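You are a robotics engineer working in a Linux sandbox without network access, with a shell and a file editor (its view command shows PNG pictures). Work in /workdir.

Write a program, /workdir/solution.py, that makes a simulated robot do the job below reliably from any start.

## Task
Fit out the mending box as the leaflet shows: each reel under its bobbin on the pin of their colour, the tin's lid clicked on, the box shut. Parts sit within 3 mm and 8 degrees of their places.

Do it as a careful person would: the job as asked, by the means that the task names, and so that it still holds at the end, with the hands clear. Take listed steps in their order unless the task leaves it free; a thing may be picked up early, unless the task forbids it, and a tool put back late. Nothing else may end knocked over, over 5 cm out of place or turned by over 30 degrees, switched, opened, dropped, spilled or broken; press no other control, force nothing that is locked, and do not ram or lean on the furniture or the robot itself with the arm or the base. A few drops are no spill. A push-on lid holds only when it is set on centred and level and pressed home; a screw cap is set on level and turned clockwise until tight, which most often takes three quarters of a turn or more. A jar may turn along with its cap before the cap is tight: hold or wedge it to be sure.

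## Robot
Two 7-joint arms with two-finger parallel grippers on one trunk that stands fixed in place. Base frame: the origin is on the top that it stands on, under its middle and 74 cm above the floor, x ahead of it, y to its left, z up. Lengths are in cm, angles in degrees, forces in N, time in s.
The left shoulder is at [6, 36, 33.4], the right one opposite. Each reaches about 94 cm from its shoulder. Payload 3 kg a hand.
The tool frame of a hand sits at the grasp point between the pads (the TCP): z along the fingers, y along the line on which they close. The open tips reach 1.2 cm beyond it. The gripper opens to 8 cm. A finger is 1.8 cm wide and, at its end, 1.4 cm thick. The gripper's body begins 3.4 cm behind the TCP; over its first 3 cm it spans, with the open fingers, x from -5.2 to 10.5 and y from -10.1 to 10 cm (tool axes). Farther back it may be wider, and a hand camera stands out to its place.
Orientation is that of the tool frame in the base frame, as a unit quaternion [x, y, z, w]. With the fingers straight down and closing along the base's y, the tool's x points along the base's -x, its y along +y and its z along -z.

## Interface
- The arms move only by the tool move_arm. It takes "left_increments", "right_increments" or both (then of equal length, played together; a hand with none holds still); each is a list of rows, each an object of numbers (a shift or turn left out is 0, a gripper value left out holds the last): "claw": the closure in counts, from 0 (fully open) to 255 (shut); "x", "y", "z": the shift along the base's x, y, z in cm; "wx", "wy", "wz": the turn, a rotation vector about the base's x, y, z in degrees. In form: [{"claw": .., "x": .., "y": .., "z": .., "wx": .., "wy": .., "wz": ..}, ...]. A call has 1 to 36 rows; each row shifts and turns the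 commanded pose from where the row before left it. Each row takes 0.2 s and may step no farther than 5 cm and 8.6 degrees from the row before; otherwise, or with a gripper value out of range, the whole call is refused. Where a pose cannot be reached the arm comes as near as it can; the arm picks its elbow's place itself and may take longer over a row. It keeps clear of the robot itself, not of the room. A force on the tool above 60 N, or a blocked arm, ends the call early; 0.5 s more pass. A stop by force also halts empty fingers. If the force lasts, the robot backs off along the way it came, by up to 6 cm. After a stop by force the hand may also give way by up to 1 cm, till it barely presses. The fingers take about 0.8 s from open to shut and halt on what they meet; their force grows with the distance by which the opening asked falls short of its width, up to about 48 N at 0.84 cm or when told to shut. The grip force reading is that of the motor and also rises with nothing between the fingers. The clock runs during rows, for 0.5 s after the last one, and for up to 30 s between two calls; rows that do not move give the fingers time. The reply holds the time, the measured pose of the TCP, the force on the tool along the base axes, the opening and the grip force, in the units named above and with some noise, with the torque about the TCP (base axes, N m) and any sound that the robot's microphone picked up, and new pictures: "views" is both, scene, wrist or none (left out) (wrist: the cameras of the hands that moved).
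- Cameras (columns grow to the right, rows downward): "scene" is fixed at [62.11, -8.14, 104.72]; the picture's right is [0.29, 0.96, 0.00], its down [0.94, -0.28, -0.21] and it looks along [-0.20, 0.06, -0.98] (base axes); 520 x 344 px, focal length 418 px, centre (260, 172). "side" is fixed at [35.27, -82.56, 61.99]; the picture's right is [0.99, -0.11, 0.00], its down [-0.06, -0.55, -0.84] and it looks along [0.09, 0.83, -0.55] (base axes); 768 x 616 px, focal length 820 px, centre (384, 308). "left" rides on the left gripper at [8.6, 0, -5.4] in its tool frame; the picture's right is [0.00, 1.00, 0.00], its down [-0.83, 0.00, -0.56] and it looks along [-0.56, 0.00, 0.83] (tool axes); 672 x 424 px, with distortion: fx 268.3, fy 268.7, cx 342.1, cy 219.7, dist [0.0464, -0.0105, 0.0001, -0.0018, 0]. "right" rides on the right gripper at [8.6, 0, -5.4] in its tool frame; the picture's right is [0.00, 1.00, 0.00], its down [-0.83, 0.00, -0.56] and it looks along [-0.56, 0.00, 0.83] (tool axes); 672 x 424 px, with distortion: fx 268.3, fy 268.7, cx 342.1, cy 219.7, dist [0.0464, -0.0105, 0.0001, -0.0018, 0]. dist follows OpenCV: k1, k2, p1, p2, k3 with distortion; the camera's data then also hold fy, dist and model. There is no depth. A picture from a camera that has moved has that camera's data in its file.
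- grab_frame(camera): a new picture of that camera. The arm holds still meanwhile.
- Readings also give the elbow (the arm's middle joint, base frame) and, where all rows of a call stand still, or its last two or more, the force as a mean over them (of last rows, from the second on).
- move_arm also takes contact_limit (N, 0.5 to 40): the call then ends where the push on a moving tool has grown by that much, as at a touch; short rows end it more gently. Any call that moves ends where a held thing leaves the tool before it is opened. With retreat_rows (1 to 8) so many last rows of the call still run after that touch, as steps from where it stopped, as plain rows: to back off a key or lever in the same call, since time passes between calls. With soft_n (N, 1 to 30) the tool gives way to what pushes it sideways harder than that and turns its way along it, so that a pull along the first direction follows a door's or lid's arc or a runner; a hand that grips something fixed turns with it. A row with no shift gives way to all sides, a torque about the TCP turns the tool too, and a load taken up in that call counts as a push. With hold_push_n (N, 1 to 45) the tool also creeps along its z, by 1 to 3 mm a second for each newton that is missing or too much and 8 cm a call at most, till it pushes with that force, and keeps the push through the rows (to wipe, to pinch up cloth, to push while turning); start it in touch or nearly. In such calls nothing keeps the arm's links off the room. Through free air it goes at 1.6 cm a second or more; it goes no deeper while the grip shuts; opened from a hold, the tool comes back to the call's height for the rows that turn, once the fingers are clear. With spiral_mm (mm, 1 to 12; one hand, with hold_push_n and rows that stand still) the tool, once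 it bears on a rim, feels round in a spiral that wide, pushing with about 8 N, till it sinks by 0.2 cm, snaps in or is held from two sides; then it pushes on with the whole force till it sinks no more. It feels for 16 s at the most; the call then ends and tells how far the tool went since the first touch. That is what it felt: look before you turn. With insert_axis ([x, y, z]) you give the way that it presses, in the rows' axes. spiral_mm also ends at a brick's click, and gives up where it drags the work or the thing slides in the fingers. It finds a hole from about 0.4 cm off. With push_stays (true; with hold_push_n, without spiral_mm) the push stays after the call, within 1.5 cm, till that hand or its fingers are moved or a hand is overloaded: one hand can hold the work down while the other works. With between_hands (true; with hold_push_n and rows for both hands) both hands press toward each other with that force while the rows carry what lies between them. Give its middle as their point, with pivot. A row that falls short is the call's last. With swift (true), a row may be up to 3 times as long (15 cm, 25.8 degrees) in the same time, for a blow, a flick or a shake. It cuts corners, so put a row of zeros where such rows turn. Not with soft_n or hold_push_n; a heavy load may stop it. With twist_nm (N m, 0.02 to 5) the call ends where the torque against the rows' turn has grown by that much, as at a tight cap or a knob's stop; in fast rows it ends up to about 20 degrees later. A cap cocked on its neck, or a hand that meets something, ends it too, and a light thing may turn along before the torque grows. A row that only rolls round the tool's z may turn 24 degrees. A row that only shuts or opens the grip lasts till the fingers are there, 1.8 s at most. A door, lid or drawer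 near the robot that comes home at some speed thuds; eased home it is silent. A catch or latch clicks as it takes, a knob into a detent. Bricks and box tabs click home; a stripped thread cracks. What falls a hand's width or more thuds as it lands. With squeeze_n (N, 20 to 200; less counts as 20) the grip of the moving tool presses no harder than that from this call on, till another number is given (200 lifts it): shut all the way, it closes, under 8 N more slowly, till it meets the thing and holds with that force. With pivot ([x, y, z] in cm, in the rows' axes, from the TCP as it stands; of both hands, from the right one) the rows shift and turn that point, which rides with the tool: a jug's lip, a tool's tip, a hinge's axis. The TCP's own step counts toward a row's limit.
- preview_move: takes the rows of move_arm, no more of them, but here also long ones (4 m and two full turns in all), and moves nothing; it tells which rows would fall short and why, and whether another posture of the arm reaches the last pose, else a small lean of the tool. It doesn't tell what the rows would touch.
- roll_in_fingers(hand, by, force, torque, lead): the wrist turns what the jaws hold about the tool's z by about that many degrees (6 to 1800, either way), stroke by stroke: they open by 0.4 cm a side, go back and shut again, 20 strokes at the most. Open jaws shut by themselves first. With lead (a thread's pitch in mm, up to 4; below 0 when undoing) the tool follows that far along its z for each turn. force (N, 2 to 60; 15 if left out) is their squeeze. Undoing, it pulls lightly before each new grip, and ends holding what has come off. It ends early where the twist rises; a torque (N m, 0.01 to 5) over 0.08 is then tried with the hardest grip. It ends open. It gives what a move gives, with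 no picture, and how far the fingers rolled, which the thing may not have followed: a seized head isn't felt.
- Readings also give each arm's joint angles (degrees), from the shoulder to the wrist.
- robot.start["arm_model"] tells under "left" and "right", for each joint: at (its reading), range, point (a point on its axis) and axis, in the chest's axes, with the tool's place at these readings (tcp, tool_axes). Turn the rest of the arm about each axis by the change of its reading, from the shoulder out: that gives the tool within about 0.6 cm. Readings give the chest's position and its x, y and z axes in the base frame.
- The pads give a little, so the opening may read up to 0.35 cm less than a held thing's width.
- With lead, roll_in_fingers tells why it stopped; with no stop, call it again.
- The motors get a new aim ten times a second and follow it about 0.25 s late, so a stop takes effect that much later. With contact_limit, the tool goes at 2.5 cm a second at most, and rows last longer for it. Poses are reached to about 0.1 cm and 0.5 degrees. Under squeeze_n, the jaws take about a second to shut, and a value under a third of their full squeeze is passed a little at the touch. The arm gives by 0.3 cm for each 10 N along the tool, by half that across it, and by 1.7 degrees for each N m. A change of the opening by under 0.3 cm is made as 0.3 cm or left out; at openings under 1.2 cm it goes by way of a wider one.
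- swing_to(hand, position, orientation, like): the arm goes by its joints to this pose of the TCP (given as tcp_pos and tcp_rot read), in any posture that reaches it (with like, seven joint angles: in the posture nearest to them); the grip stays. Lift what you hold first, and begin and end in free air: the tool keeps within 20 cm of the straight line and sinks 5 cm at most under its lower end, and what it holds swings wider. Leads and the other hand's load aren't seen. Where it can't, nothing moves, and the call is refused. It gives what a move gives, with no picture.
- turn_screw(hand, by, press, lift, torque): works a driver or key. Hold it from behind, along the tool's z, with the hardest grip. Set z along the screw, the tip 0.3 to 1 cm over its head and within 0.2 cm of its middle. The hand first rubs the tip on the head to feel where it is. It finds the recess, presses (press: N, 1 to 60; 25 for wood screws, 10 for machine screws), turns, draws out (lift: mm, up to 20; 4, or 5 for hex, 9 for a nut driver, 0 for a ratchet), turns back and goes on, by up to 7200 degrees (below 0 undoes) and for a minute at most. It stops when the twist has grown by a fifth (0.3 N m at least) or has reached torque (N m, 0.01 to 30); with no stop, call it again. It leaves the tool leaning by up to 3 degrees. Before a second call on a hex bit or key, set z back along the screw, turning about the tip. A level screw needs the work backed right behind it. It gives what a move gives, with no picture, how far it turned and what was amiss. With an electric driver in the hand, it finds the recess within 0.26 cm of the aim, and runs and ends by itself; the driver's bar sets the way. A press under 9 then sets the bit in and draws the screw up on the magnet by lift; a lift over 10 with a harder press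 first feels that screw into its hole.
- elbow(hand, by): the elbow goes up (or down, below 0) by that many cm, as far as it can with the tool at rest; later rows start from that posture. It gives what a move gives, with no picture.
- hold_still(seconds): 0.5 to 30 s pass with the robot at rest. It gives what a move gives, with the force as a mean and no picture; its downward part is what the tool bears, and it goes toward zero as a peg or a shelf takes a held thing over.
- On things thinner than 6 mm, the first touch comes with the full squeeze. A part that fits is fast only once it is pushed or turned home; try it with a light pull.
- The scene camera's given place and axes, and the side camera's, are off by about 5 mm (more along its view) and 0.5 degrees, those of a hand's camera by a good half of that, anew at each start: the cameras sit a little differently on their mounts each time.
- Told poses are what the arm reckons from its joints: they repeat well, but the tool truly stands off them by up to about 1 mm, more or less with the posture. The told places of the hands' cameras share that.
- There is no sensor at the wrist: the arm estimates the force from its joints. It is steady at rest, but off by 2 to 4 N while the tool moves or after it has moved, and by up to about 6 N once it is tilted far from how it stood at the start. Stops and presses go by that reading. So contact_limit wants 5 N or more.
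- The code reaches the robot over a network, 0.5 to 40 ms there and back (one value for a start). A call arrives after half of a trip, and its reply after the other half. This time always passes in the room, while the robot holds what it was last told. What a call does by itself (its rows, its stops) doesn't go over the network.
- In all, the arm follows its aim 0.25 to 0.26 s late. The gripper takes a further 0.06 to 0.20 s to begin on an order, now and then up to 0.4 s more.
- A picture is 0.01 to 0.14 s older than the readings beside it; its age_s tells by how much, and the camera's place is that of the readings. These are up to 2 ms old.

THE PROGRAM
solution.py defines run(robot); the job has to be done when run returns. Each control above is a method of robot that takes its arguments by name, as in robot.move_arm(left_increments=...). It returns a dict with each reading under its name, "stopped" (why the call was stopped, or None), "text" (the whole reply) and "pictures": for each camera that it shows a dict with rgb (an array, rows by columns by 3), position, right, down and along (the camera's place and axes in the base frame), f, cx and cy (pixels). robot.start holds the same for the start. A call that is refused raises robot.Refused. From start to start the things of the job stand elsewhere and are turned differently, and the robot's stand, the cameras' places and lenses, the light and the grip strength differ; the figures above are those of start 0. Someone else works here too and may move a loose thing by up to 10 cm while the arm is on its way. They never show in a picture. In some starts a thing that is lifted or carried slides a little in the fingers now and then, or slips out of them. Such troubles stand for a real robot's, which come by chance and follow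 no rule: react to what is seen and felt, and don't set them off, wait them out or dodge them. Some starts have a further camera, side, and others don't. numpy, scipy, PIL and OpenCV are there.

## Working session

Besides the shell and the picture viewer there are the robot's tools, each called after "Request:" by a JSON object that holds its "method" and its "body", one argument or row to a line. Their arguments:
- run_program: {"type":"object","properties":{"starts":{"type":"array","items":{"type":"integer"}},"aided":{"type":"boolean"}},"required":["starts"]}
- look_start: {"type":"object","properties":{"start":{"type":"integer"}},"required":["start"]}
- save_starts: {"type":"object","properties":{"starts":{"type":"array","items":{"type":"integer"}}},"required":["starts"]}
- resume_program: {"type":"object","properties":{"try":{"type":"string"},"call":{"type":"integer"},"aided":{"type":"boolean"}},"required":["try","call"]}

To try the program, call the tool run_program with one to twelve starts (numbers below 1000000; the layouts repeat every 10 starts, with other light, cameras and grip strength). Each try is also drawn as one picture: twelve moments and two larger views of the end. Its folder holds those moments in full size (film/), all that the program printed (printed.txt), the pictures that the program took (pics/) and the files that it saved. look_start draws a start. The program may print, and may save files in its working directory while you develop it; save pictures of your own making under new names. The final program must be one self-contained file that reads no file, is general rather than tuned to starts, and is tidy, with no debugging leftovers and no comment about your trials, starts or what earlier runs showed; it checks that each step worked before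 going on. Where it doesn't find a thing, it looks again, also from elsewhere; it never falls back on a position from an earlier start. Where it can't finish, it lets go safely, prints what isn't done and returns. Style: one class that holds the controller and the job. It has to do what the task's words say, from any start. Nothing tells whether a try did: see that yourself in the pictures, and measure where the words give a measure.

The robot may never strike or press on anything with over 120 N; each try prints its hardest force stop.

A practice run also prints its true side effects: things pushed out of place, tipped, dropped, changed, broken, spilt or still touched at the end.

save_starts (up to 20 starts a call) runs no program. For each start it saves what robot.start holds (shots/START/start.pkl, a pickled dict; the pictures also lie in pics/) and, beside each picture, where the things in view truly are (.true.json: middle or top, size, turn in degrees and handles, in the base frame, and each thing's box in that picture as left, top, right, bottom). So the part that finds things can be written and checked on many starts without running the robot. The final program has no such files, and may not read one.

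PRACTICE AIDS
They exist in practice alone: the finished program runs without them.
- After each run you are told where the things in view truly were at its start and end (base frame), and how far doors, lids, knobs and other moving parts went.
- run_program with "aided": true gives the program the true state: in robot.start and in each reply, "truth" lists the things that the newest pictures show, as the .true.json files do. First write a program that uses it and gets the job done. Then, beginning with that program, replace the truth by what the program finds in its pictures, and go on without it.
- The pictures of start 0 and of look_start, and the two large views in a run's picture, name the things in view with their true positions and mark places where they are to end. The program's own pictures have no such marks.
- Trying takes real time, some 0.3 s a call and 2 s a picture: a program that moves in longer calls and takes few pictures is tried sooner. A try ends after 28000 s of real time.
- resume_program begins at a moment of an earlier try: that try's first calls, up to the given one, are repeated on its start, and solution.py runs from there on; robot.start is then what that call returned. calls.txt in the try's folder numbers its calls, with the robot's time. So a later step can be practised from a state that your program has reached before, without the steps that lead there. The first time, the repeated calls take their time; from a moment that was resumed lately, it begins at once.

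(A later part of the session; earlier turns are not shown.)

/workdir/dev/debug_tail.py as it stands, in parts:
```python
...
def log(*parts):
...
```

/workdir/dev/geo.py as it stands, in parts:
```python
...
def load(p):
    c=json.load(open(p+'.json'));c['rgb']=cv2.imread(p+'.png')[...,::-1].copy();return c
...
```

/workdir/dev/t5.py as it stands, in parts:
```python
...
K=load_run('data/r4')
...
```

Request:
{"method": "run_program", "body": {
  "starts": [4,5,6,7,8,9,10,11,12,13,14,15]
}}

```text
start 4: the program ran to its end; ended at 378 s after 267 calls; force stops 0; side effects: none; picture: runs/006_start4/film.png
truly, at the start (base frame, cm): long divider middle [51.6, 0.1, 1.6], turned 42.0 degrees; short divider middle [49.9, -8.8, 1.6], turned 42.0 degrees; short divider middle [63.7, 3.5, 1.6], turned 42.0 degrees; red cotton reel middle [60.6, 34.3, 1.9], turned 42.0 degrees; red wound bobbin middle [60.3, 26.0, 0.7], turned 42.0 degrees; yellow cotton reel middle [52.1, 26.7, 1.9], turned 42.0 degrees; yellow wound bobbin middle [68.9, 33.6, 0.7], turned 42.0 degrees; green cotton reel middle [64.9, 38.1, 1.9], turned 42.0 degrees; green wound bobbin middle [56.1, 22.2, 0.7], turned 42.0 degrees; blue cotton reel middle [56.3, 30.5, 1.9], turned 42.0 degrees; blue wound bobbin middle [64.6, 29.8, 0.7], turned 42.0 degrees; pincushion middle [72.7, 27.6, 1.8], turned 42.0 degrees; round tape measure middle [61.5, 17.6, 1.0], turned 42.0 degrees; thread wax cake middle [77.7, 22.0, 1.0], turned 42.0 degrees; button tin middle [67.1, 22.6, 1.2], turned 42.0 degrees; thimble middle [68.3, 13.7, 1.2], turned 42.0 degrees
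truly, at the end (base frame, cm): long divider middle [43.0, 9.9, 2.1], turned 42.0 degrees; short divider middle [46.0, 12.6, 2.1], turned 132.0 degrees; short divider middle [40.1, 7.3, 2.1], turned 132.0 degrees; red cotton reel middle [33.2, 6.2, 2.4], turned -29.0 degrees; red wound bobbin middle [33.1, 6.3, 4.8], turned -28.0 degrees; yellow cotton reel middle [35.8, 8.6, 2.4], turned 91.0 degrees; yellow wound bobbin middle [35.9, 8.6, 4.8], turned -28.0 degrees; green cotton reel middle [45.2, 17.0, 2.4], turned -58.0 degrees; green wound bobbin middle [45.3, 17.0, 4.8], turned -13.0 degrees; blue cotton reel middle [47.9, 19.4, 2.4], turned 92.0 degrees; blue wound bobbin middle [52.1, 21.8, 0.7], turned 11.0 degrees; pincushion middle [72.7, 27.6, 1.8], turned 42.0 degrees; round tape measure middle [61.5, 17.6, 1.0], turned 42.0 degrees; thread wax cake middle [77.7, 22.0, 1.0], turned 42.0 degrees; button tin middle [67.1, 22.6, 1.2], turned 42.0 degrees; thimble middle [68.4, 13.7, 1.2], turned 42.0 degrees
blue bobbin: it slipped out of the fingers
blue bobbin: it is not between the fingers
blue bobbin: it is not between the fingers
Stopped, as the blue bobbin could not be fitted. Not done: blue bobbin, thimble, wax cake, pincushion, button tin, tape measure, tin's lid, box's lid

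start 5: the program ran to its end; ended at 506 s after 363 calls; force stops 0; side effects: none; picture: runs/006_start5/film.png
truly, at the start (base frame, cm): long divider middle [51.1, -3.2, 1.5], turned 42.0 degrees; short divider middle [49.5, -12.1, 1.5], turned 42.0 degrees; short divider middle [63.1, 0.4, 1.5], turned 42.0 degrees; red cotton reel middle [59.6, 31.1, 1.8], turned 42.0 degrees; red wound bobbin middle [59.5, 22.8, 0.6], turned 42.0 degrees; yellow cotton reel middle [51.2, 23.4, 1.8], turned 42.0 degrees; yellow wound bobbin middle [67.9, 30.5, 0.6], turned 42.0 degrees; green cotton reel middle [63.8, 34.9, 1.8], turned 42.0 degrees; green wound bobbin middle [55.3, 19.0, 0.6], turned 42.0 degrees; blue cotton reel middle [55.4, 27.2, 1.8], turned 42.0 degrees; blue wound bobbin middle [63.7, 26.7, 0.6], turned 42.0 degrees; pincushion middle [71.8, 24.6, 1.8], turned 42.0 degrees; round tape measure middle [60.7, 14.5, 0.9], turned 42.0 degrees; thread wax cake middle [76.8, 19.1, 0.9], turned 42.0 degrees; button tin middle [66.2, 19.5, 1.2], turned 42.0 degrees; thimble middle [67.6, 10.6, 1.1], turned 42.0 degrees
truly, at the end (base frame, cm): long divider middle [42.7, 6.1, 2.0], turned 42.0 degrees; short divider middle [45.7, 8.8, 2.0], turned 133.0 degrees; short divider middle [39.8, 3.4, 2.0], turned 132.0 degrees; red cotton reel middle [32.8, 2.3, 2.3], turned -27.0 degrees; red wound bobbin middle [32.8, 2.3, 4.7], turned -31.0 degrees; yellow cotton reel middle [35.5, 4.7, 2.3], turned 113.0 degrees; yellow wound bobbin middle [35.5, 4.8, 4.7], turned -10.0 degrees; green cotton reel middle [44.8, 13.2, 2.3], turned -47.0 degrees; green wound bobbin middle [44.8, 13.2, 4.7], turned 23.0 degrees; blue cotton reel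 middle [47.5, 15.6, 2.3], turned 93.0 degrees; blue wound bobbin middle [47.5, 15.6, 4.7], turned -11.0 degrees; pincushion middle [39.4, -2.1, 2.3], turned 5.0 degrees; round tape measure middle [51.4, 8.7, 1.4], turned 28.0 degrees; thread wax cake middle [41.4, 10.1, 1.4], turned -46.0 degrees; button tin middle [45.4, 3.3, 1.7], turned 11.0 degrees; thimble middle [38.8, 7.8, 1.6], turned -14.0 degrees

start 6: the program ran to its end; ended at 715 s after 473 calls; force stops 0; side effects: none; picture: runs/006_start6/film.png
truly, at the start (base frame, cm): long divider middle [51.0, -2.9, 1.8], turned 42.0 degrees; short divider middle [49.3, -11.8, 1.8], turned 42.0 degrees; short divider middle [63.0, 0.5, 1.8], turned 42.0 degrees; red cotton reel middle [59.8, 31.3, 2.1], turned 42.0 degrees; red wound bobbin middle [59.6, 23.0, 0.9], turned 42.0 degrees; yellow cotton reel middle [51.4, 23.7, 2.1], turned 42.0 degrees; yellow wound bobbin middle [68.1, 30.6, 0.9], turned 42.0 degrees; green cotton reel middle [64.1, 35.1, 2.1], turned 42.0 degrees; green wound bobbin middle [55.4, 19.2, 0.9], turned 42.0 degrees; blue cotton reel middle [55.6, 27.5, 2.1], turned 42.0 degrees; blue wound bobbin middle [63.9, 26.8, 0.9], turned 42.0 degrees; pincushion middle [71.9, 24.7, 2.1], turned 42.0 degrees; round tape measure middle [60.8, 14.7, 1.2], turned 42.0 degrees; thread wax cake middle [77.0, 19.1, 1.2], turned 42.0 degrees; button tin middle [66.4, 19.7, 1.5], turned 42.0 degrees; thimble middle [67.7, 10.8, 1.4], turned 42.0 degrees
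truly, at the end (base frame, cm): long divider middle [43.0, 5.4, 2.3], turned 43.0 degrees; short divider middle [45.9, 8.2, 2.3], turned 133.0 degrees; short divider middle [40.0, 2.7, 2.3], turned 133.0 degrees; red cotton reel middle [33.1, 1.5, 2.6], turned -24.0 degrees; red wound bobbin middle [33.1, 1.5, 5.0], turned -28.0 degrees; yellow cotton reel middle [35.7, 4.0, 2.6], turned 107.0 degrees; yellow wound bobbin middle [35.7, 3.9, 5.0], turned -28.0 degrees; green cotton reel middle [44.9, 12.6, 2.6], turned -26.0 degrees; green wound bobbin middle [44.9, 12.6, 5.0], turned -34.0 degrees; blue cotton reel middle [47.6, 15.1, 2.6], turned 96.0 degrees; blue wound bobbin middle [47.5, 15.1, 5.0], turned -38.0 degrees; pincushion middle [39.6, -2.8, 2.6], turned 90.0 degrees; round tape measure middle [51.5, 8.1, 1.7], turned 21.0 degrees; thread wax cake middle [41.5, 9.5, 1.7], turned -43.0 degrees; button tin middle [45.5, 2.7, 2.0], turned -83.0 degrees; thimble middle [38.9, 7.0, 1.9], turned -3.0 degrees
first short divider: it did not go into its place
box's lid: it was not found
box's lid: it was not found

start 7: the program ran to its end; ended at 572 s after 420 calls; force stops 0; side effects: none; picture: runs/006_start7/film.png
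truly, at the start (base frame, cm): long divider middle [45.3, -6.4, 2.0], turned 40.0 degrees; short divider middle [43.3, -15.2, 2.0], turned 40.0 degrees; short divider middle [57.5, -3.5, 2.0], turned 40.0 degrees; red cotton reel middle [55.5, 27.4, 2.3], turned 40.0 degrees; red wound bobbin middle [54.9, 19.2, 1.1], turned 40.0 degrees; yellow cotton reel middle [46.7, 20.1, 2.3], turned 40.0 degrees; yellow wound bobbin middle [63.7, 26.4, 1.1], turned 40.0 degrees; green cotton reel middle [59.9, 31.1, 2.3], turned 40.0 degrees; green wound bobbin middle [50.6, 15.5, 1.1], turned 40.0 degrees; blue cotton reel middle [51.1, 23.8, 2.3], turned 40.0 degrees; blue wound bobbin middle [59.3, 22.8, 1.1], turned 40.0 degrees; pincushion middle [67.3, 20.3, 2.3], turned 40.0 degrees; round tape measure middle [55.8, 10.8, 1.4], turned 40.0 degrees; thread wax cake middle [72.1, 14.6, 1.4], turned 40.0 degrees; button tin middle [61.6, 15.6, 1.7], turned 40.0 degrees; thimble middle [62.5, 6.6, 1.6], turned 40.0 degrees
truly, at the end (base frame, cm): long divider middle [37.2, 3.4, 2.5], turned 40.0 degrees; short divider middle [40.2, 6.0, 2.5], turned 130.0 degrees; short divider middle [34.2, 0.8, 2.5], turned 130.0 degrees; red cotton reel middle [27.2, -0.1, 2.8], turned -34.0 degrees; red wound bobbin middle [27.2, -0.1, 5.2], turned -30.0 degrees; yellow cotton reel middle [29.9, 2.2, 2.8], turned 101.0 degrees; yellow wound bobbin middle [30.0, 2.2, 5.2], turned -24.0 degrees; green cotton reel middle [39.5, 10.4, 2.8], turned -50.0 degrees; green wound bobbin middle [39.6, 10.4, 5.2], turned -30.0 degrees; blue cotton reel middle [42.3, 12.7, 2.8], turned 99.0 degrees; blue wound bobbin middle [42.3, 12.7, 5.2], turned -30.0 degrees; pincushion middle [33.6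, -4.8, 2.8], turned 9.0 degrees; round tape measure middle [45.8, 5.7, 1.9], turned 20.0 degrees; thread wax cake middle [36.0, 7.5, 1.9], turned -40.0 degrees; button tin middle [39.8, 0.4, 2.2], turned 18.0 degrees; thimble middle [33.3, 5.2, 2.1], turned -8.0 degrees
second short divider: it did not go into its place

start 8: the program ran to its end; ended at 531 s after 376 calls; force stops 0; side effects: none; picture: runs/006_start8/film.png
truly, at the start (base frame, cm): long divider middle [52.4, -1.8, 2.1], turned 43.0 degrees; short divider middle [50.9, -10.7, 2.1], turned 43.0 degrees; short divider middle [64.3, 1.9, 2.1], turned 43.0 degrees; red cotton reel middle [60.3, 32.6, 2.4], turned 43.0 degrees; red wound bobbin middle [60.3, 24.3, 1.2], turned 43.0 degrees; yellow cotton reel middle [52.0, 24.8, 2.4], turned 43.0 degrees; yellow wound bobbin middle [68.5, 32.2, 1.2], turned 43.0 degrees; green cotton reel middle [64.4, 36.5, 2.4], turned 43.0 degrees; green wound bobbin middle [56.1, 20.4, 1.2], turned 43.0 degrees; blue cotton reel middle [56.1, 28.7, 2.4], turned 43.0 degrees; blue wound bobbin middle [64.4, 28.3, 1.2], turned 43.0 degrees; pincushion middle [72.6, 26.3, 2.3], turned 43.0 degrees; round tape measure middle [61.7, 16.0, 1.5], turned 43.0 degrees; thread wax cake middle [77.7, 20.9, 1.5], turned 43.0 degrees; button tin middle [67.1, 21.2, 1.7], turned 43.0 degrees; thimble middle [68.7, 12.3, 1.7], turned 43.0 degrees
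truly, at the end (base frame, cm): long divider middle [43.5, 7.5, 2.6], turned 44.0 degrees; short divider middle [46.4, 10.3, 2.6], turned 134.0 degrees; short divider middle [40.6, 4.8, 2.6], turned 134.0 degrees; red cotton reel middle [33.7, 3.5, 2.9], turned -22.0 degrees; red wound bobbin middle [33.7, 3.5, 5.3], turned -26.0 degrees; yellow cotton reel middle [36.3, 6.0, 2.9], turned 99.0 degrees; yellow wound bobbin middle [36.3, 6.0, 5.3], turned -21.0 degrees; green cotton reel middle [45.4, 14.7, 2.9], turned -51.0 degrees; green wound bobbin middle [45.4, 14.7, 5.3], turned -37.0 degrees; blue cotton reel middle [47.9, 17.1, 2.9], turned -82.0 degrees; blue wound bobbin middle [48.0, 17.2, 5.3], turned -36.0 degrees; pincushion middle [40.4, -0.9, 2.8], turned 89.0 degrees; round tape measure middle [52.1, 10.3, 2.0], turned 99.0 degrees; button tin middle [46.1, 4.8, 2.2], turned -81.0 degrees; thimble middle [39.5, 9.1, 2.2], turned -11.0 degrees; wooden box lid middle [43.5, 7.5, 6.6], turned -136.0 degrees

start 9: the program ran to its end; ended at 550 s after 378 calls; force stops 0; side effects: none; picture: runs/006_start9/film.png
truly, at the start (base frame, cm): long divider middle [49.3, -5.3, 1.5], turned 41.0 degrees; short divider middle [47.4, -14.2, 1.5], turned 41.0 degrees; short divider middle [61.4, -2.2, 1.5], turned 41.0 degrees; red cotton reel middle [59.0, 28.6, 1.8], turned 41.0 degrees; red wound bobbin middle [58.6, 20.4, 0.6], turned 41.0 degrees; yellow cotton reel middle [50.3, 21.2, 1.8], turned 41.0 degrees; yellow wound bobbin middle [67.2, 27.8, 0.6], turned 41.0 degrees; green cotton reel middle [63.3, 32.3, 1.8], turned 41.0 degrees; green wound bobbin middle [54.2, 16.7, 0.6], turned 41.0 degrees; blue cotton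 reel middle [54.7, 24.9, 1.8], turned 41.0 degrees; blue wound bobbin middle [62.9, 24.1, 0.6], turned 41.0 degrees; pincushion middle [70.9, 21.7, 1.7], turned 41.0 degrees; round tape measure middle [59.5, 12.0, 0.9], turned 41.0 degrees; thread wax cake middle [75.8, 16.0, 0.9], turned 41.0 degrees; button tin middle [65.2, 16.9, 1.1], turned 41.0 degrees; thimble middle [66.3, 7.9, 1.1], turned 41.0 degrees
truly, at the end (base frame, cm): long divider middle [41.1, 4.3, 2.0], turned 41.0 degrees; short divider middle [44.2, 6.9, 2.0], turned 131.0 degrees; short divider middle [38.1, 1.6, 2.0], turned 131.0 degrees; red cotton reel middle [31.2, 0.7, 2.3], turned -30.0 degrees; red wound bobbin middle [31.2, 0.7, 4.7], turned -30.0 degrees; yellow cotton reel middle [33.8, 3.1, 2.3], turned 101.0 degrees; yellow wound bobbin middle [33.8, 3.0, 4.7], turned -35.0 degrees; green cotton reel middle [43.4, 11.3, 2.3], turned -49.0 degrees; green wound bobbin middle [43.4, 11.3, 4.7], turned -19.0 degrees; blue cotton reel middle [46.1, 13.7, 2.3], turned 79.0 degrees; blue wound bobbin middle [46.1, 13.7, 4.7], turned -28.0 degrees; pincushion middle [37.6, -3.9, 2.2], turned 10.0 degrees; round tape measure middle [49.7, 6.6, 1.4], turned 20.0 degrees; thread wax cake middle [39.9, 8.2, 1.4], turned -40.0 degrees; button tin middle [43.7, 1.4, 1.6], turned 11.0 degrees; thimble middle [37.2, 6.0, 1.6], turned -9.0 degrees
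blue reel: it slipped out of the fingers

start 10: the program ran to its end; ended at 486 s after 327 calls; force stops 0; side effects: none; picture: runs/006_start10/film.png
truly, at the start (base frame, cm): long divider middle [43.1, -8.1, 2.4], turned 39.0 degrees; short divider middle [41.0, -16.9, 2.4], turned 39.0 degrees; short divider middle [55.3, -5.3, 2.4], turned 39.0 degrees; red cotton reel middle [53.7, 25.6, 2.7], turned 39.0 degrees; red wound bobbin middle [53.0, 17.4, 1.5], turned 39.0 degrees; yellow cotton reel middle [44.8, 18.4, 2.7], turned 39.0 degrees; yellow wound bobbin middle [61.9, 24.5, 1.5], turned 39.0 degrees; green cotton reel middle [58.1, 29.2, 2.7], turned 39.0 degrees; green wound bobbin middle [48.6, 13.8, 1.5], turned 39.0 degrees; blue cotton reel middle [49.3, 22.0, 2.7], turned 39.0 degrees; blue wound bobbin middle [57.5, 20.9, 1.5], turned 39.0 degrees; pincushion middle [65.4, 18.4, 2.6], turned 39.0 degrees; round tape measure middle [53.8, 9.0, 1.8], turned 39.0 degrees; thread wax cake middle [70.2, 12.6, 1.8], turned 39.0 degrees; button tin middle [59.6, 13.7, 2.0], turned 39.0 degrees; thimble middle [60.5, 4.7, 2.0], turned 39.0 degrees
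truly, at the end (base frame, cm): long divider middle [35.1, 1.9, 2.9], turned 39.0 degrees; short divider middle [38.2, 4.5, 2.9], turned 129.0 degrees; short divider middle [32.0, -0.6, 2.9], turned 129.0 degrees; red cotton reel middle [25.0, -1.3, 3.2], turned -31.0 degrees; red wound bobbin middle [25.0, -1.4, 5.6], turned -26.0 degrees; yellow cotton reel middle [27.8, 0.9, 3.2], turned 100.0 degrees; yellow wound bobbin middle [27.8, 0.9, 5.6], turned -10.0 degrees; green cotton reel middle [37.6, 8.9, 3.2], turned 129.0 degrees; green wound bobbin middle [37.5, 8.9, 5.6], turned -36.0 degrees; blue cotton reel middle [40.4, 11.2, 3.2], turned 100.0 degrees; blue wound bobbin middle [40.3, 11.2, 5.6], turned -30.0 degrees; pincushion middle [31.3, -6.2, 3.1], turned 90.0 degrees; round tape measure middle [43.7, 4.1, 2.3], turned -81.0 degrees; thread wax cake middle [33.9, 6.0, 2.3], turned -41.0 degrees; button tin middle [37.5, -1.0, 2.5], turned 99.0 degrees; thimble middle [31.2, 3.8, 2.5], turned -11.0 degrees

start 11: the program ran to its end; ended at 502 s after 349 calls; force stops 0; side effects: none; picture: runs/006_start11/film.png
truly, at the start (base frame, cm): long divider middle [44.9, -5.7, 2.1], turned 40.0 degrees; short divider middle [42.9, -14.6, 2.1], turned 40.0 degrees; short divider middle [57.1, -2.8, 2.1], turned 40.0 degrees; red cotton reel middle [55.0, 28.1, 2.4], turned 40.0 degrees; red wound bobbin middle [54.5, 19.8, 1.2], turned 40.0 degrees; yellow cotton reel middle [46.3, 20.8, 2.4], turned 40.0 degrees; yellow wound bobbin middle [63.2, 27.1, 1.2], turned 40.0 degrees; green cotton reel middle [59.4, 31.7, 2.4], turned 40.0 degrees; green wound bobbin middle [50.1, 16.2, 1.2], turned 40.0 degrees; blue cotton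 reel middle [50.7, 24.4, 2.4], turned 40.0 degrees; blue wound bobbin middle [58.9, 23.5, 1.2], turned 40.0 degrees; pincushion middle [66.9, 21.0, 2.3], turned 40.0 degrees; round tape measure middle [55.4, 11.4, 1.5], turned 40.0 degrees; thread wax cake middle [71.7, 15.3, 1.5], turned 40.0 degrees; button tin middle [61.1, 16.2, 1.7], turned 40.0 degrees; thimble middle [62.1, 7.3, 1.7], turned 40.0 degrees
truly, at the end (base frame, cm): long divider middle [36.9, 4.1, 2.6], turned 40.0 degrees; short divider middle [40.0, 6.8, 2.6], turned 130.0 degrees; short divider middle [33.8, 1.6, 2.6], turned 130.0 degrees; red cotton reel middle [26.8, 0.8, 2.9], turned -31.0 degrees; red wound bobbin middle [26.9, 0.8, 5.3], turned -35.0 degrees; yellow cotton reel middle [29.6, 3.1, 2.9], turned 100.0 degrees; yellow wound bobbin middle [29.6, 3.1, 5.3], turned -31.0 degrees; green cotton reel middle [39.3, 11.2, 2.9], turned -50.0 degrees; green wound bobbin middle [39.3, 11.2, 5.3], turned -36.0 degrees; blue cotton reel middle [42.1, 13.5, 2.9], turned 89.0 degrees; blue wound bobbin middle [42.0, 13.5, 5.3], turned -35.0 degrees; pincushion middle [33.2, -3.9, 2.8], turned 89.0 degrees; round tape measure middle [45.6, 6.3, 2.0], turned 19.0 degrees; thread wax cake middle [35.7, 8.2, 2.0], turned -40.0 degrees; button tin middle [39.4, 1.3, 2.2], turned 9.0 degrees; thimble middle [33.1, 5.9, 2.2], turned -10.0 degrees

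start 12: the program ran to its end; ended at 272 s after 192 calls; force stops 0; side effects: none; picture: runs/006_start12/film.png
truly, at the start (base frame, cm): long divider middle [47.0, -6.0, 2.3], turned 38.0 degrees; short divider middle [44.7, -14.8, 2.3], turned 38.0 degrees; short divider middle [59.2, -3.4, 2.3], turned 38.0 degrees; red cotton reel middle [57.9, 27.5, 2.6], turned 38.0 degrees; red wound bobbin middle [57.1, 19.3, 1.4], turned 38.0 degrees; yellow cotton reel middle [48.9, 20.5, 2.6], turned 38.0 degrees; yellow wound bobbin middle [66.1, 26.4, 1.4], turned 38.0 degrees; green cotton reel middle [62.3, 31.1, 2.6], turned 38.0 degrees; green wound bobbin middle [52.7, 15.8, 1.4], turned 38.0 degrees; blue cotton reel middle [53.4, 24.0, 2.6], turned 38.0 degrees; blue wound bobbin middle [61.6, 22.8, 1.4], turned 38.0 degrees; pincushion middle [69.5, 20.2, 2.5], turned 38.0 degrees; round tape measure middle [57.8, 10.9, 1.7], turned 38.0 degrees; thread wax cake middle [74.2, 14.3, 1.7], turned 38.0 degrees; button tin middle [63.7, 15.6, 1.9], turned 38.0 degrees; thimble middle [64.4, 6.6, 1.9], turned 38.0 degrees
truly, at the end (base frame, cm): long divider middle [39.0, 3.9, 2.8], turned 39.0 degrees; short divider middle [44.8, -14.8, 2.3], turned 38.0 degrees; short divider middle [59.1, -3.4, 2.3], turned 38.0 degrees; red cotton reel middle [57.9, 27.5, 2.6], turned 38.0 degrees; red wound bobbin middle [57.1, 19.3, 1.4], turned 38.0 degrees; yellow cotton reel middle [48.9, 20.4, 2.6], turned 38.0 degrees; yellow wound bobbin middle [66.1, 26.4, 1.4], turned 38.0 degrees; green cotton reel middle [62.3, 31.1, 2.6], turned 38.0 degrees; green wound bobbin middle [52.7, 15.7, 1.4], turned 38.0 degrees; blue cotton reel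 middle [53.4, 24.0, 2.6], turned 38.0 degrees; blue wound bobbin middle [61.6, 22.8, 1.4], turned 38.0 degrees; pincushion middle [69.6, 20.2, 2.5], turned 38.0 degrees; round tape measure middle [57.8, 10.9, 1.7], turned 38.0 degrees; thread wax cake middle [74.2, 14.3, 1.7], turned 38.0 degrees; button tin middle [63.7, 15.5, 1.9], turned 38.0 degrees; thimble middle [64.4, 6.6, 1.9], turned 38.0 degrees
first short divider: it did not go into its place
first short divider: it did not go into its place
first short divider: it did not go into its place
Stopped, as the first short divider could not be fitted. Not done: first short divider, second short divider, red reel, yellow reel, green reel, blue reel, red bobbin, yellow bobbin, green bobbin, blue bobbin, thimble, wax cake, pincushion, button tin, tape measure, tin's lid, box's lid

start 13: the program ran to its end; ended at 543 s after 383 calls; force stops 0; side effects: none; picture: runs/006_start13/film.png
truly, at the start (base frame, cm): long divider middle [46.4, -4.1, 2.0], turned 42.0 degrees; short divider middle [44.7, -13.0, 2.0], turned 42.0 degrees; short divider middle [58.4, -0.8, 2.0], turned 42.0 degrees; red cotton reel middle [55.4, 30.0, 2.3], turned 42.0 degrees; red wound bobbin middle [55.1, 21.8, 1.1], turned 42.0 degrees; yellow cotton reel middle [46.9, 22.5, 2.3], turned 42.0 degrees; yellow wound bobbin middle [63.7, 29.3, 1.1], turned 42.0 degrees; green cotton reel middle [59.7, 33.8, 2.3], turned 42.0 degrees; green wound bobbin middle [50.9, 18.0, 1.1], turned 42.0 degrees; blue cotton reel middle [51.2, 26.2, 2.3], turned 42.0 degrees; blue wound bobbin middle [59.4, 25.5, 1.1], turned 42.0 degrees; pincushion middle [67.5, 23.4, 2.3], turned 42.0 degrees; round tape measure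 middle [56.3, 13.4, 1.4], turned 42.0 degrees; thread wax cake middle [72.5, 17.8, 1.4], turned 42.0 degrees; button tin middle [61.9, 18.4, 1.7], turned 42.0 degrees; thimble middle [63.1, 9.5, 1.6], turned 42.0 degrees
truly, at the end (base frame, cm): long divider middle [37.8, 5.7, 2.5], turned 42.0 degrees; short divider middle [40.7, 8.4, 2.5], turned 132.0 degrees; short divider middle [34.8, 3.0, 2.5], turned 132.0 degrees; red cotton reel middle [27.8, 2.0, 2.8], turned -24.0 degrees; red wound bobbin middle [27.8, 2.0, 5.2], turned -28.0 degrees; yellow cotton reel middle [30.5, 4.4, 2.8], turned 102.0 degrees; yellow wound bobbin middle [30.4, 4.4, 5.2], turned -29.0 degrees; green cotton reel middle [39.8, 12.8, 2.8], turned -48.0 degrees; green wound bobbin middle [39.8, 12.8, 5.2], turned 61.0 degrees; blue cotton reel middle [42.5, 15.2, 2.8], turned 91.0 degrees; blue wound bobbin middle [42.6, 15.2, 5.2], turned -28.0 degrees; pincushion middle [34.2, -2.5, 2.8], turned 11.0 degrees; round tape measure middle [46.4, 8.2, 1.9], turned 21.0 degrees; thread wax cake middle [36.4, 9.7, 1.9], turned -39.0 degrees; button tin middle [40.4, 2.9, 2.2], turned 11.0 degrees; thimble middle [33.8, 7.4, 2.1], turned -14.0 degrees
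long divider: it did not go into its place

start 14: the program ran to its end; ended at 490 s after 351 calls; force stops 0; side effects: none; picture: runs/006_start14/film.png
truly, at the start (base frame, cm): long divider middle [51.6, 0.1, 1.6], turned 42.0 degrees; short divider middle [49.9, -8.8, 1.6], turned 42.0 degrees; short divider middle [63.7, 3.5, 1.6], turned 42.0 degrees; red cotton reel middle [60.6, 34.3, 1.9], turned 42.0 degrees; red wound bobbin middle [60.3, 26.0, 0.7], turned 42.0 degrees; yellow cotton reel middle [52.1, 26.7, 1.9], turned 42.0 degrees; yellow wound bobbin middle [68.9, 33.6, 0.7], turned 42.0 degrees; green cotton reel middle [64.9, 38.1, 1.9], turned 42.0 degrees; green wound bobbin middle [56.1, 22.2, 0.7], turned 42.0 degrees; blue cotton reel middle [56.3, 30.5, 1.9], turned 42.0 degrees; blue wound bobbin middle [64.6, 29.8, 0.7], turned 42.0 degrees; pincushion middle [72.7, 27.6, 1.8], turned 42.0 degrees; round tape measure middle [61.5, 17.6, 1.0], turned 42.0 degrees; thread wax cake middle [77.7, 22.0, 1.0], turned 42.0 degrees; button tin middle [67.1, 22.6, 1.2], turned 42.0 degrees; thimble middle [68.3, 13.7, 1.2], turned 42.0 degrees
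truly, at the end (base frame, cm): long divider middle [43.0, 9.9, 2.1], turned 42.0 degrees; short divider middle [46.0, 12.5, 2.1], turned 132.0 degrees; short divider middle [40.1, 7.2, 2.1], turned 132.0 degrees; red cotton reel middle [33.1, 6.2, 2.4], turned -28.0 degrees; red wound bobbin middle [33.1, 6.1, 4.8], turned -28.0 degrees; yellow cotton reel middle [35.8, 8.6, 2.4], turned 91.0 degrees; yellow wound bobbin middle [35.8, 8.5, 4.8], turned -28.0 degrees; green cotton reel middle [45.1, 16.9, 2.4], turned -59.0 degrees; green wound bobbin middle [45.1, 16.9, 4.8], turned -39.0 degrees; blue cotton reel middle [47.9, 19.4, 2.4], turned 91.0 degrees; blue wound bobbin middle [47.9, 19.4, 4.8], turned -43.0 degrees; pincushion middle [39.6, 1.6, 2.3], turned 2.0 degrees; round tape measure middle [51.7, 12.3, 1.5], turned 12.0 degrees; thread wax cake middle [41.7, 13.9, 1.5], turned -48.0 degrees; button tin middle [45.6, 7.0, 1.7], turned 11.0 degrees; thimble middle [39.1, 11.6, 1.7], turned -18.0 degrees

start 15: the program ran to its end; ended at 527 s after 367 calls; force stops 0; side effects: none; picture: runs/006_start15/film.png
truly, at the start (base frame, cm): long divider middle [51.1, -3.2, 1.5], turned 42.0 degrees; short divider middle [49.5, -12.1, 1.5], turned 42.0 degrees; short divider middle [63.1, 0.4, 1.5], turned 42.0 degrees; red cotton reel middle [59.6, 31.1, 1.8], turned 42.0 degrees; red wound bobbin middle [59.5, 22.8, 0.6], turned 42.0 degrees; yellow cotton reel middle [51.2, 23.4, 1.8], turned 42.0 degrees; yellow wound bobbin middle [67.9, 30.5, 0.6], turned 42.0 degrees; green cotton reel middle [63.8, 34.9, 1.8], turned 42.0 degrees; green wound bobbin middle [55.3, 19.0, 0.6], turned 42.0 degrees; blue cotton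 reel middle [55.4, 27.2, 1.8], turned 42.0 degrees; blue wound bobbin middle [63.7, 26.7, 0.6], turned 42.0 degrees; pincushion middle [71.8, 24.6, 1.8], turned 42.0 degrees; round tape measure middle [60.7, 14.5, 0.9], turned 42.0 degrees; thread wax cake middle [76.8, 19.1, 0.9], turned 42.0 degrees; button tin middle [66.2, 19.5, 1.2], turned 42.0 degrees; thimble middle [67.6, 10.6, 1.1], turned 42.0 degrees
truly, at the end (base frame, cm): long divider middle [42.5, 6.2, 2.0], turned 42.0 degrees; short divider middle [45.5, 9.0, 2.0], turned 132.0 degrees; short divider middle [39.6, 3.6, 2.0], turned 132.0 degrees; red cotton reel middle [32.6, 2.4, 2.3], turned -23.0 degrees; red wound bobbin middle [32.7, 2.4, 4.7], turned -35.0 degrees; yellow cotton reel middle [35.3, 4.9, 2.3], turned 107.0 degrees; yellow wound bobbin middle [35.3, 4.9, 4.7], turned -13.0 degrees; green cotton reel middle [44.6, 13.4, 2.3], turned -48.0 degrees; green wound bobbin middle [44.6, 13.3, 4.7], turned -17.0 degrees; blue cotton reel middle [47.3, 15.8, 2.3], turned 97.0 degrees; blue wound bobbin middle [47.2, 15.8, 4.7], turned -33.0 degrees; pincushion middle [39.1, -2.1, 2.3], turned 2.0 degrees; round tape measure middle [51.1, 8.8, 1.4], turned 22.0 degrees; thread wax cake middle [41.2, 10.2, 1.4], turned -33.0 degrees; button tin middle [45.1, 3.5, 1.7], turned -83.0 degrees; thimble middle [38.6, 7.8, 1.6], turned 172.0 degrees
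red bobbin: it is not between the fingers
```

```bash
cd /workdir; for d in runs/006_*; do python3 -c "
import pickle;K=pickle.load(open('$d/kept.pkl','rb'));print('$d',len(K),round(K[-1]['wall']),K[-1]['clock'])"; grep -E "SLID|TROUBLE|left the|thud|SHORT" $d/log.txt | sed -e 's/axis//g' | cut -c1-160 | head -12; done
```

```text
runs/006_start10 135 1101 484.1
runs/006_start11 144 1192 500.0
runs/006_start12 66 762 262.7
[v21]   in hand e0.50 c1.00 [ 1.63 -0.01 -2.57] yaw 179.7  [0.3 0.1] | SLID e0.72 c1.00 [ 1.04  0.   -2.42] yaw 179.7  [-4.6  0. ]
[v22]   in hand e0.55 c0.93 [ 1.04  0.   -2.42] yaw 179.7  [-4.6  0. ] | SLID e0.69 c0.96 [ 0.17 -0.01 -2.73] yaw 179.6  [-2.  0.]
[v23]   in hand e0.43 c0.96 [ 0.17 -0.01 -2.73] yaw 179.6  [-2.  0.] | SLID e0.70 c1.00 [-0.34  0.   -2.65] yaw 179.8  [-3.6  0. ]
[v24]   in hand e0.35 c1.00 [-0.34  0.01 -2.65] yaw 179.7  [-3.6  0.1] | SLID e0.71 c0.83 [-0.46  0.02 -2.78] yaw 179.7  [-9.9 -0. ]
[v27]   in hand e0.33 c0.83 [-0.47  0.01 -2.78] yaw 179.5  [-10.  -0.] | SLID e0.68 c0.83 [-0.42  0.01 -2.59] yaw 179.4  [-9.1 -0. ]
[v28]   in hand e0.46 c0.83 [-0.42  0.01 -2.59] yaw 179.4  [-9.1 -0. ] | SLID e0.65 c1.00 [-0.12  0.01 -2.67] yaw 179.5  [-11.5  -0. ]
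[v30]   in hand e0.43 c0.83 [-0.12  0.01 -2.67] yaw 179.5  [-11.4  -0. ] | SLID e0.74 c0.80 [ 0.17  0.01 -2.42] yaw 179.6  [-13.8  -0. ]
[v30] TROUBLE it did not go into its place
[v31]   in hand e0.45 c0.80 [ 0.17  0.01 -2.42] yaw 179.5  [-13.8  -0. ] | SLID e0.64 c1.00 [ 0.82  0.   -2.37] yaw 179.5  [-10.2  -0. ]
[v36]   in hand e0.46 c1.00 [ 1.7   0.01 -2.62] yaw 179.9  [-0.1  0.1] | SLID e0.64 c1.00 [ 2.72  0.   -2.58] yaw 179.9  [-2.2  0.2]
[v37]   in hand e0.49 c1.00 [ 2.72  0.   -2.58] yaw 179.9  [-2.2  0.2] | SLID e0.63 c1.00 [ 2.88  0.   -2.48] yaw 179.9  [-4.7  0.2]
[v38]   in hand e0.35 c1.00 [ 2.88 -0.   -2.48] yaw 179.9  [-4.7  0.2] | SLID e0.44 c1.00 [ 2.12 -0.02 -3.3 ] yaw 179.7  [-3.1  0.2]
runs/006_start13 153 1275 541.0
[v14]   in hand e0.37 c0.82 [-0.08  0.01 -2.6 ] yaw -179.8  [ 0.1 -0.2] | SLID e0.64 c0.83 [ 0.52  0.01 -2.84] yaw -179.9  [-6.8 -0.2]
[v17]   in hand e0.23 c0.83 [ 0.51  0.   -2.84] yaw -179.7  [-6.7 -0.2] | SLID e0.71 c0.82 [-0.18  0.01 -2.52] yaw -179.8  [ 1.5 -0.2]
[v20]   in hand e0.41 c0.82 [-0.17  0.01 -2.52] yaw -179.8  [ 1.3 -0.2] | SLID e0.66 c0.85 [ 0.25  0.01 -2.62] yaw -179.8  [ 1.3 -0.2]
[v23]   in hand e0.25 c0.85 [ 0.25  0.01 -2.62] yaw -179.8  [ 1.3 -0.2] | SLID e0.76 c0.85 [-0.25  0.01 -2.54] yaw -179.7  [ 6.6 -0.2]
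[v23] TROUBLE it did not go into its place
runs/006_start14 141 1131 488.1
[v21]   in hand e0.52 c0.82 [ 1.64  0.   -2.64] yaw 180.0  [-0.2  0. ] | SLID e0.79 c0.82 [ 1.92  0.01 -2.55] yaw -180.0  [-5.9  0. ]
runs/006_start15 148 1200 525.2
[v14]   in hand e0.32 c1.00 [-0.09  0.   -2.59] yaw 179.9  [0.3 0.1] | SLID e0.63 c1.00 [ 0.3   0.   -2.66] yaw 179.8  [0.1 0.1]
[v17]   in hand e0.54 c1.00 [ 0.3   0.01 -2.66] yaw 179.9  [-0.1  0.1] | SLID e0.72 c1.00 [-0.2   0.01 -2.39] yaw 179.8  [1.4 0.1]
[v20]   in hand e0.32 c1.00 [-0.2   0.01 -2.39] yaw 179.7  [1.3 0.1] | SLID e0.66 c1.00 [ 0.07  0.01 -2.53] yaw 179.8  [-6.   0.1]
[v68] TROUBLE it is not between the fingers
runs/006_start4 108 847 374.8
[v27]   in hand e0.60 c1.00 [ 1.75  0.   -2.6 ] yaw -180.0  [-0.4 -0. ] | SLID e0.83 c1.00 [ 1.9   0.   -2.36] yaw -179.9  [-3.3 -0. ]
[v99]   NOTE 345.30 {'stopped in row 15 (left hand)': 'the held thing left the tool; the comman'} [0.3, -1.3, -2.3]
[v99] TROUBLE it slipped out of the fingers
[v104] TROUBLE it is not between the fingers
[v107] TROUBLE it is not between the fingers
runs/006_start5 141 1194 503.7
[v12]   in hand e0.34 c0.83 [ 0.01 -0.03 -2.59] yaw -179.7  [-0.1  0.3] | SLID e0.63 c0.83 [-0.69 -0.03 -2.52] yaw -179.7  [-1.7  0.3]
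[v14]   in hand e0.25 c0.83 [-0.68 -0.03 -2.52] yaw -179.6  [-1.9  0.3] | SLID e0.75 c0.80 [ 0.36 -0.03 -2.65] yaw -179.9  [-9.9  0.3]
[v24]   in hand e0.51 c1.00 [ 1.61 -0.   -2.53] yaw -179.8  [ 0.3 -0. ] | SLID e0.75 c1.00 [ 2.06 -0.   -2.44] yaw -179.8  [-7.5 -0. ]
[v118]   in hand e0.27 c0.70 [-0.03 -0.01 -1.88] yaw 102.8  [-0.1  0.2] | SLID e0.61 c0.63 [ 0.03 -0.01 -1.71] yaw 102.8  [-0.8  0.1]
runs/006_start6 187 1811 712.7
[v14]   in hand e0.41 c1.00 [-0.03 -0.01 -2.54] yaw -179.9  [0.2 0.1] | SLID e0.81 c1.00 [ 0.26 -0.01 -2.47] yaw -180.0  [-7.3  0.1]
[v17]   in hand e0.43 c1.00 [ 0.26 -0.01 -2.47] yaw 179.9  [-7.4  0.1] | SLID e0.78 c1.00 [ 0.36 -0.01 -2.5 ] yaw 179.8  [-9.1  0.1]
[v20]   in hand e0.37 c1.00 [ 0.36 -0.02 -2.5 ] yaw 179.9  [-9.1  0.1] | SLID e0.75 c1.00 [ 0.6  -0.03 -2.65] yaw 179.7  [-14.4   0.2]
[v30]   in hand e0.44 c1.00 [ 1.43 -0.   -2.57] yaw -179.9  [0.3 0.1] | SLID e0.60 c1.00 [ 1.68 -0.01 -2.59] yaw -179.9  [-4.7  0.1]
[v33]   in hand e0.39 c1.00 [ 1.68 -0.01 -2.59] yaw -180.0  [-4.7  0.1] | SLID e0.80 c1.00 [ 1.85  0.01 -1.81] yaw -179.9  [-12.8   0.1]
[v35]   in hand e0.63 c1.00 [ 1.85  0.   -1.81] yaw -179.9  [-12.8   0.1] | SLID e0.83 c1.00 [ 1.2  -0.   -2.02] yaw -180.0  [-10.6   0.1]
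[v36]   in hand e0.56 c1.00 [ 1.2  -0.   -2.02] yaw -179.9  [-10.6   0.1] | SLID e0.86 c1.00 [ 1.44 -0.   -2.11] yaw -179.9  [-10.    0.1]
[v39] TROUBLE it did not go into its place
[v47]   in hand e0.37 c1.00 [ 1.63  0.01 -2.64] yaw -179.9  [ 0.2 -0.2] | SLID e0.49 c1.00 [ 2.15  0.01 -2.69] yaw -179.9  [-4.5 -0.2]
[v49]   in hand e0.39 c1.00 [ 2.15  0.01 -2.69] yaw -179.9  [-4.5 -0.2] | SLID e0.68 c1.00 [ 2.33  0.01 -1.98] yaw -179.8  [-16.   -0.2]
[v51]   in hand e0.43 c1.00 [ 2.33  0.01 -1.98] yaw -179.9  [-16.   -0.2] | SLID e0.69 c1.00 [ 1.72  0.01 -2.29] yaw -179.9  [-16.   -0.2]
[v53]   in hand e0.50 c1.00 [ 1.72  0.   -2.29] yaw -179.9  [-16.1  -0.2] | SLID e0.65 c1.00 [ 2.54 -0.   -2.39] yaw 180.0  [-20.5  -0.1]
runs/006_start7 164 1344 570.4
[v29]   in hand e0.30 c1.00 [ 1.74  0.01 -2.56] yaw 180.0  [-0.6 -0. ] | SLID e0.65 c1.00 [ 2.18  0.01 -2.43] yaw 180.0  [-11.4  -0. ]
[v43]   in hand e0.43 c1.00 [ 1.65  0.   -2.64] yaw 179.9  [0.2 0. ] | SLID e0.70 c1.00 [ 1.99  0.01 -1.99] yaw 180.0  [-9.5  0. ]
[v46] TROUBLE it did not go into its place
[v47]   in hand e0.61 c1.00 [ 1.99  0.01 -1.99] yaw 180.0  [-9.6  0. ] | SLID e0.77 c1.00 [ 1.9   0.01 -2.31] yaw -180.0  [-8.6  0. ]
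[v54]   in hand e0.37 c1.00 [ 1.69  0.02 -2.55] yaw 179.9  [-0.2 -0.2] | SLID e0.66 c1.00 [ 2.09  0.02 -2.29] yaw -180.0  [-8.  -0.1]
[v57]   in hand e0.44 c1.00 [ 2.09  0.01 -2.29] yaw 180.0  [-7.9 -0.1] | SLID e0.74 c1.00 [ 2.    0.01 -2.37] yaw 179.9  [-7.2 -0.1]
[v120]   in hand e0.22 c0.90 [-0.04  0.01 -1.87] yaw 129.4  [ 0.1 -0.1] | SLID e0.48 c0.81 [-0.05  0.01 -1.79] yaw 129.4  [ 0.1 -0.1]
runs/006_start8 153 1209 529.0
runs/006_start9 153 1232 548.4
[v65]   NOTE 241.20 {'stopped in row 7 (left hand)': 'the held thing left the tool; the comman'} [-0.7, 2.6, 0.0]
[v65] TROUBLE it slipped out of the fingers
[v128]   in hand e0.14 c0.84 [ 0.01 -0.   -1.85] yaw 100.7  [-0.  0.] | SLID e0.48 c0.78 [-0.    0.   -2.16] yaw 100.7  [0.1 0. ]
```

```bash
cd /workdir; cat > dev/lg.sh <<'EOF'
#!/bin/bash
# lg.sh rundir from to : log lines of views from..to, shortened
awk -v a=$2 -v b=$3 '{v=substr($1,3)+0; if(v>=a&&v<=b)print}' $1/log.txt | grep -vE "${4:-settle}" | sed -e 's/ axis//g' -e "s/ (left hand)': 'the force on the tool changed by as much'//" -e 's/  */ /g' -e 's/| e0.*//' | cut -c1-170
EOF
chmod +x dev/lg.sh; dev/lg.sh runs/006_start12 9 24; echo; dev/lg.sh runs/006_start13 9 17 XX; echo; grep -h mount runs/006_*/log.txt | cut -c1-120
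```

```text
[v9] locate e0.85 c1.00 [ 0.03 -0.04 0. ] yaw -0.2 [0. 0.]
[v10] low e0.62 c1.00 [0. 0. 0.01] yaw 0.1 [0. 0.]
[v10] gripped 0.37 24.70 [-0.01 0. -2.58]
[v11] in hand e0.69 c1.00 [-0. 0. -2.58] yaw -179.9 [0.2 0.1] 
[v11] place yaw 179.96 -52.66 4.69
[v12] in hand e0.64 c1.00 [ 0.02 0.01 -2.57] yaw 179.9 [ 0. -0.2] 
[v12] track box 801 e0.62 c0.77 [-0.01 -0.05 0. ] yaw -0.0 [0. 0.]
[v13] in hand e0.60 c1.00 [ 0.02 0. -2.57] yaw 179.9 [-0. -0.2] 
[v13] NOTE 83.10 {'stopped in row 16} [0.9, -0.7, 1.1]
[v13] inserted [ 0.05 -0.02 0.01] [0.9, -0.7, 1.1] 0.37
[v14] in hand e0.68 c1.00 [ 0.03 0. -2.57] yaw 179.7 [-0.2 -0.2] 
[v15] track box 761 e0.65 c0.74 [-0.01 0.07 -0.03] yaw 0.0 [0. 0.]
[v15] result 194 e0.78 c1.00 [-0.03 -0.03 0.03] yaw -0.0 [-0. 0.]
[v15] == first short divider 86.10
[v16] locate e0.76 c1.00 [ 0.15 -0.02 0.01] yaw -0.2 [0. 0.]
[v17] low e0.84 c1.00 [0.02 0.01 0.08] yaw -0.0 [0. 0.]
[v17] gripped 0.37 25.40 [ 1.64 0. -2.57]
[v18] in hand e0.79 c1.00 [ 1.64 -0.01 -2.57] yaw 179.8 [0.2 0.1] 
[v18] place yaw -89.71 42.64 3.40
[v19] in hand e0.67 c1.00 [ 1.62 -0.01 -2.57] yaw 179.7 [0.3 0.1] 
[v19] track box 799 e0.68 c0.59 [-0. -0.05 0.04] yaw 0.0 [0. 0.]
[v20] in hand e0.70 c1.00 [ 1.62 -0.01 -2.57] yaw 179.8 [0.3 0.1] 
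[v20] NOTE 103.20 {'stopped in row 10} [-0.6, 0.4, 0.9]
[v20] inserted [-0.08 0.03 1.97] [-0.6, 0.4, 0.9] 0.33
[v21] in hand e0.50 c1.00 [ 1.63 -0.01 -2.57] yaw 179.7 [0.3 0.1] | SLID e0.72 c1.00 [ 1.04 0. -2.42] yaw 179.7 [-4.6 0. ]
[v22] in hand e0.55 c0.93 [ 1.04 0. -2.42] yaw 179.7 [-4.6 0. ] | SLID e0.69 c0.96 [ 0.17 -0.01 -2.73] yaw 179.6 [-2. 0.]
[v22] track box 827 e0.47 c0.66 [-0.04 0.02 0.05] yaw 0.2 [0. 0.]
[v23] in hand e0.43 c0.96 [ 0.17 -0.01 -2.73] yaw 179.6 [-2. 0.] | SLID e0.70 c1.00 [-0.34 0. -2.65] yaw 179.8 [-3.6 0. ]
[v23] NOTE 113.00 {'stopped in row 11} [-0.1, -0.3, 0.4]
[v23] inserted [-0.14 0.07 1.66] [-0.1, -0.3, 0.4] 0.37
[v23] NOTE 114.60 {'stopped in row 5} [0.1, 0.7, 1.6]
[v23] pushed [-0.1 0.07 1.68] [0.1, 0.7, 1.6] 0.37
[v24] in hand e0.35 c1.00 [-0.34 0.01 -2.65] yaw 179.7 [-3.6 0.1] | SLID e0.71 c0.83 [-0.46 0.02 -2.78] yaw 179.7 [-9.9 -0. ]

[v9] locate e0.87 c1.00 [-0.03 0.03 -0.02] yaw 0.4 [0. 0.]
[v10] low e0.72 c1.00 [ 0.01 -0.03 0.03] yaw -0.1 [0. 0.]
[v10] settle [0.06 0.02 0. ] [-0.23 0.04 0.05]
[v10] gripped 0.34 47.10 [-0.05 0. -2.6 ]
[v11] in hand e0.66 c0.82 [-0.06 -0. -2.6 ] yaw -179.9 [-0.1 -0.2] 
[v11] place yaw 179.85 -49.33 4.70
[v12] in hand e0.71 c0.82 [-0.08 0. -2.6 ] yaw -179.8 [-0. -0.2] 
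[v12] track box 805 e0.65 c0.93 [ 0. 0.05 -0.02] yaw 0.0 [0. 0.]
[v13] in hand e0.69 c0.82 [-0.08 0. -2.6 ] yaw -179.8 [ 0. -0.2] 
[v13] settle [ 0.06 -0.02 0. ] [ 0.02 0.03 -0.42]
[v13] settle [-0.03 0.1 -0.01] [ 0.19 -0.1 0.18]
[v13] settle [-0.08 -0.02 0.1 ] [ 0.19 -0.1 0.18]
[v13] NOTE 79.60 {'stopped in row 7} [0.5, 1.5, 3.1]
[v13] inserted [0.01 0.01 2.47] [0.5, 1.5, 3.1] 0.34
[v14] in hand e0.37 c0.82 [-0.08 0.01 -2.6 ] yaw -179.8 [ 0.1 -0.2] | SLID e0.64 c0.83 [ 0.52 0.01 -2.84] yaw -179.9 [-6.8 -0.2]
[v15] in hand e0.64 c0.83 [ 0.51 0.01 -2.84] yaw -179.9 [-6.8 -0.2] 
[v15] track box 838 e0.64 c0.93 [-0.01 0.02 -0.02] yaw 0.1 [0. 0.]
[v16] in hand e0.64 c0.83 [ 0.51 0. -2.84] yaw -179.8 [-6.8 -0.2] 
[v16] settle [-0.05 -0.03 0.01] [-0.02 -0.18 -0.03]
[v16] NOTE 87.80 {'stopped in row 13} [-0.5, 0.1, 3.3]
[v16] inserted [-0.15 0.09 1.45] [-0.5, 0.1, 3.3] 0.34
[v16] NOTE 89.50 {'stopped in row 6} [-0.6, -0.5, 3.4]
[v16] pushed [-0.27 0.11 1.42] [-0.6, -0.5, 3.4] 0.34
[v17] in hand e0.23 c0.83 [ 0.51 0. -2.84] yaw -179.7 [-6.7 -0.2] | SLID e0.71 c0.82 [-0.18 0.01 -2.52] yaw -179.8 [ 1.5 -0.2]

[v4] mount [-0.27, 0.344, -0.026, 0.157, 0.038, -0.202] wobble [0.014, 0.022, 0.019, 0.069, 0.04, 0.017] [34.95  2.07  1
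[v4] mount [-0.184, -0.015, 0.212, -0.089, -0.135, 0.206] wobble [0.026, 0.027, 0.025, 0.043, 0.133, 0.033] [36.7   4.25
[v4] mount [-0.046, 0.308, 0.31, -0.094, -0.218, 0.036] wobble [0.022, 0.028, 0.015, 0.033, 0.032, 0.042] [38.86  4.16  
[v4] mount [0.027, -0.045, -0.02, 0.335, 0.215, 0.266] wobble [0.043, 0.073, 0.024, 0.111, 0.061, 0.068] [37.68  5.57  1
[v4] mount [0.072, 0.013, -0.313, 0.053, -0.138, 0.098] wobble [0.009, 0.017, 0.016, 0.02, 0.04, 0.033] [42.99  9.83  0.
[v4] mount [-0.072, -0.041, -0.341, 0.018, 0.012, -0.0] wobble [0.044, 0.043, 0.025, 0.031, 0.077, 0.019] [42.25  6.37  
[v4] mount [-0.211, 0.153, 0.631, 0.173, 0.043, 0.063] wobble [0.013, 0.035, 0.107, 0.065, 0.097, 0.255] [42.97  9.87  0
[v4] mount [-0.108, -0.008, 0.135, 0.049, -0.357, 0.489] wobble [0.02, 0.043, 0.049, 0.104, 0.072, 0.018] [42.37  6.48  
[v4] mount [0.179, 0.127, 0.097, 0.168, 0.088, -0.088] wobble [0.023, 0.039, 0.036, 0.037, 0.043, 0.024] [42.3   6.81  0
[v4] mount [0.199, 0.091, -0.243, 0.068, 0.036, -0.159] wobble [0.029, 0.033, 0.03, 0.063, 0.113, 0.042] [37.02  3.67  0
[v4] mount [-0.426, -0.017, 0.409, -0.178, -0.249, 0.0] wobble [0.03, 0.044, 0.034, 0.05, 0.042, 0.026] [43.4   7.65  1.
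[v4] mount [-0.025, 0.029, 0.002, -0.228, 0.146, 0.005] wobble [0.029, 0.017, 0.027, 0.019, 0.019, 0.017] [40.87  4.59  
```

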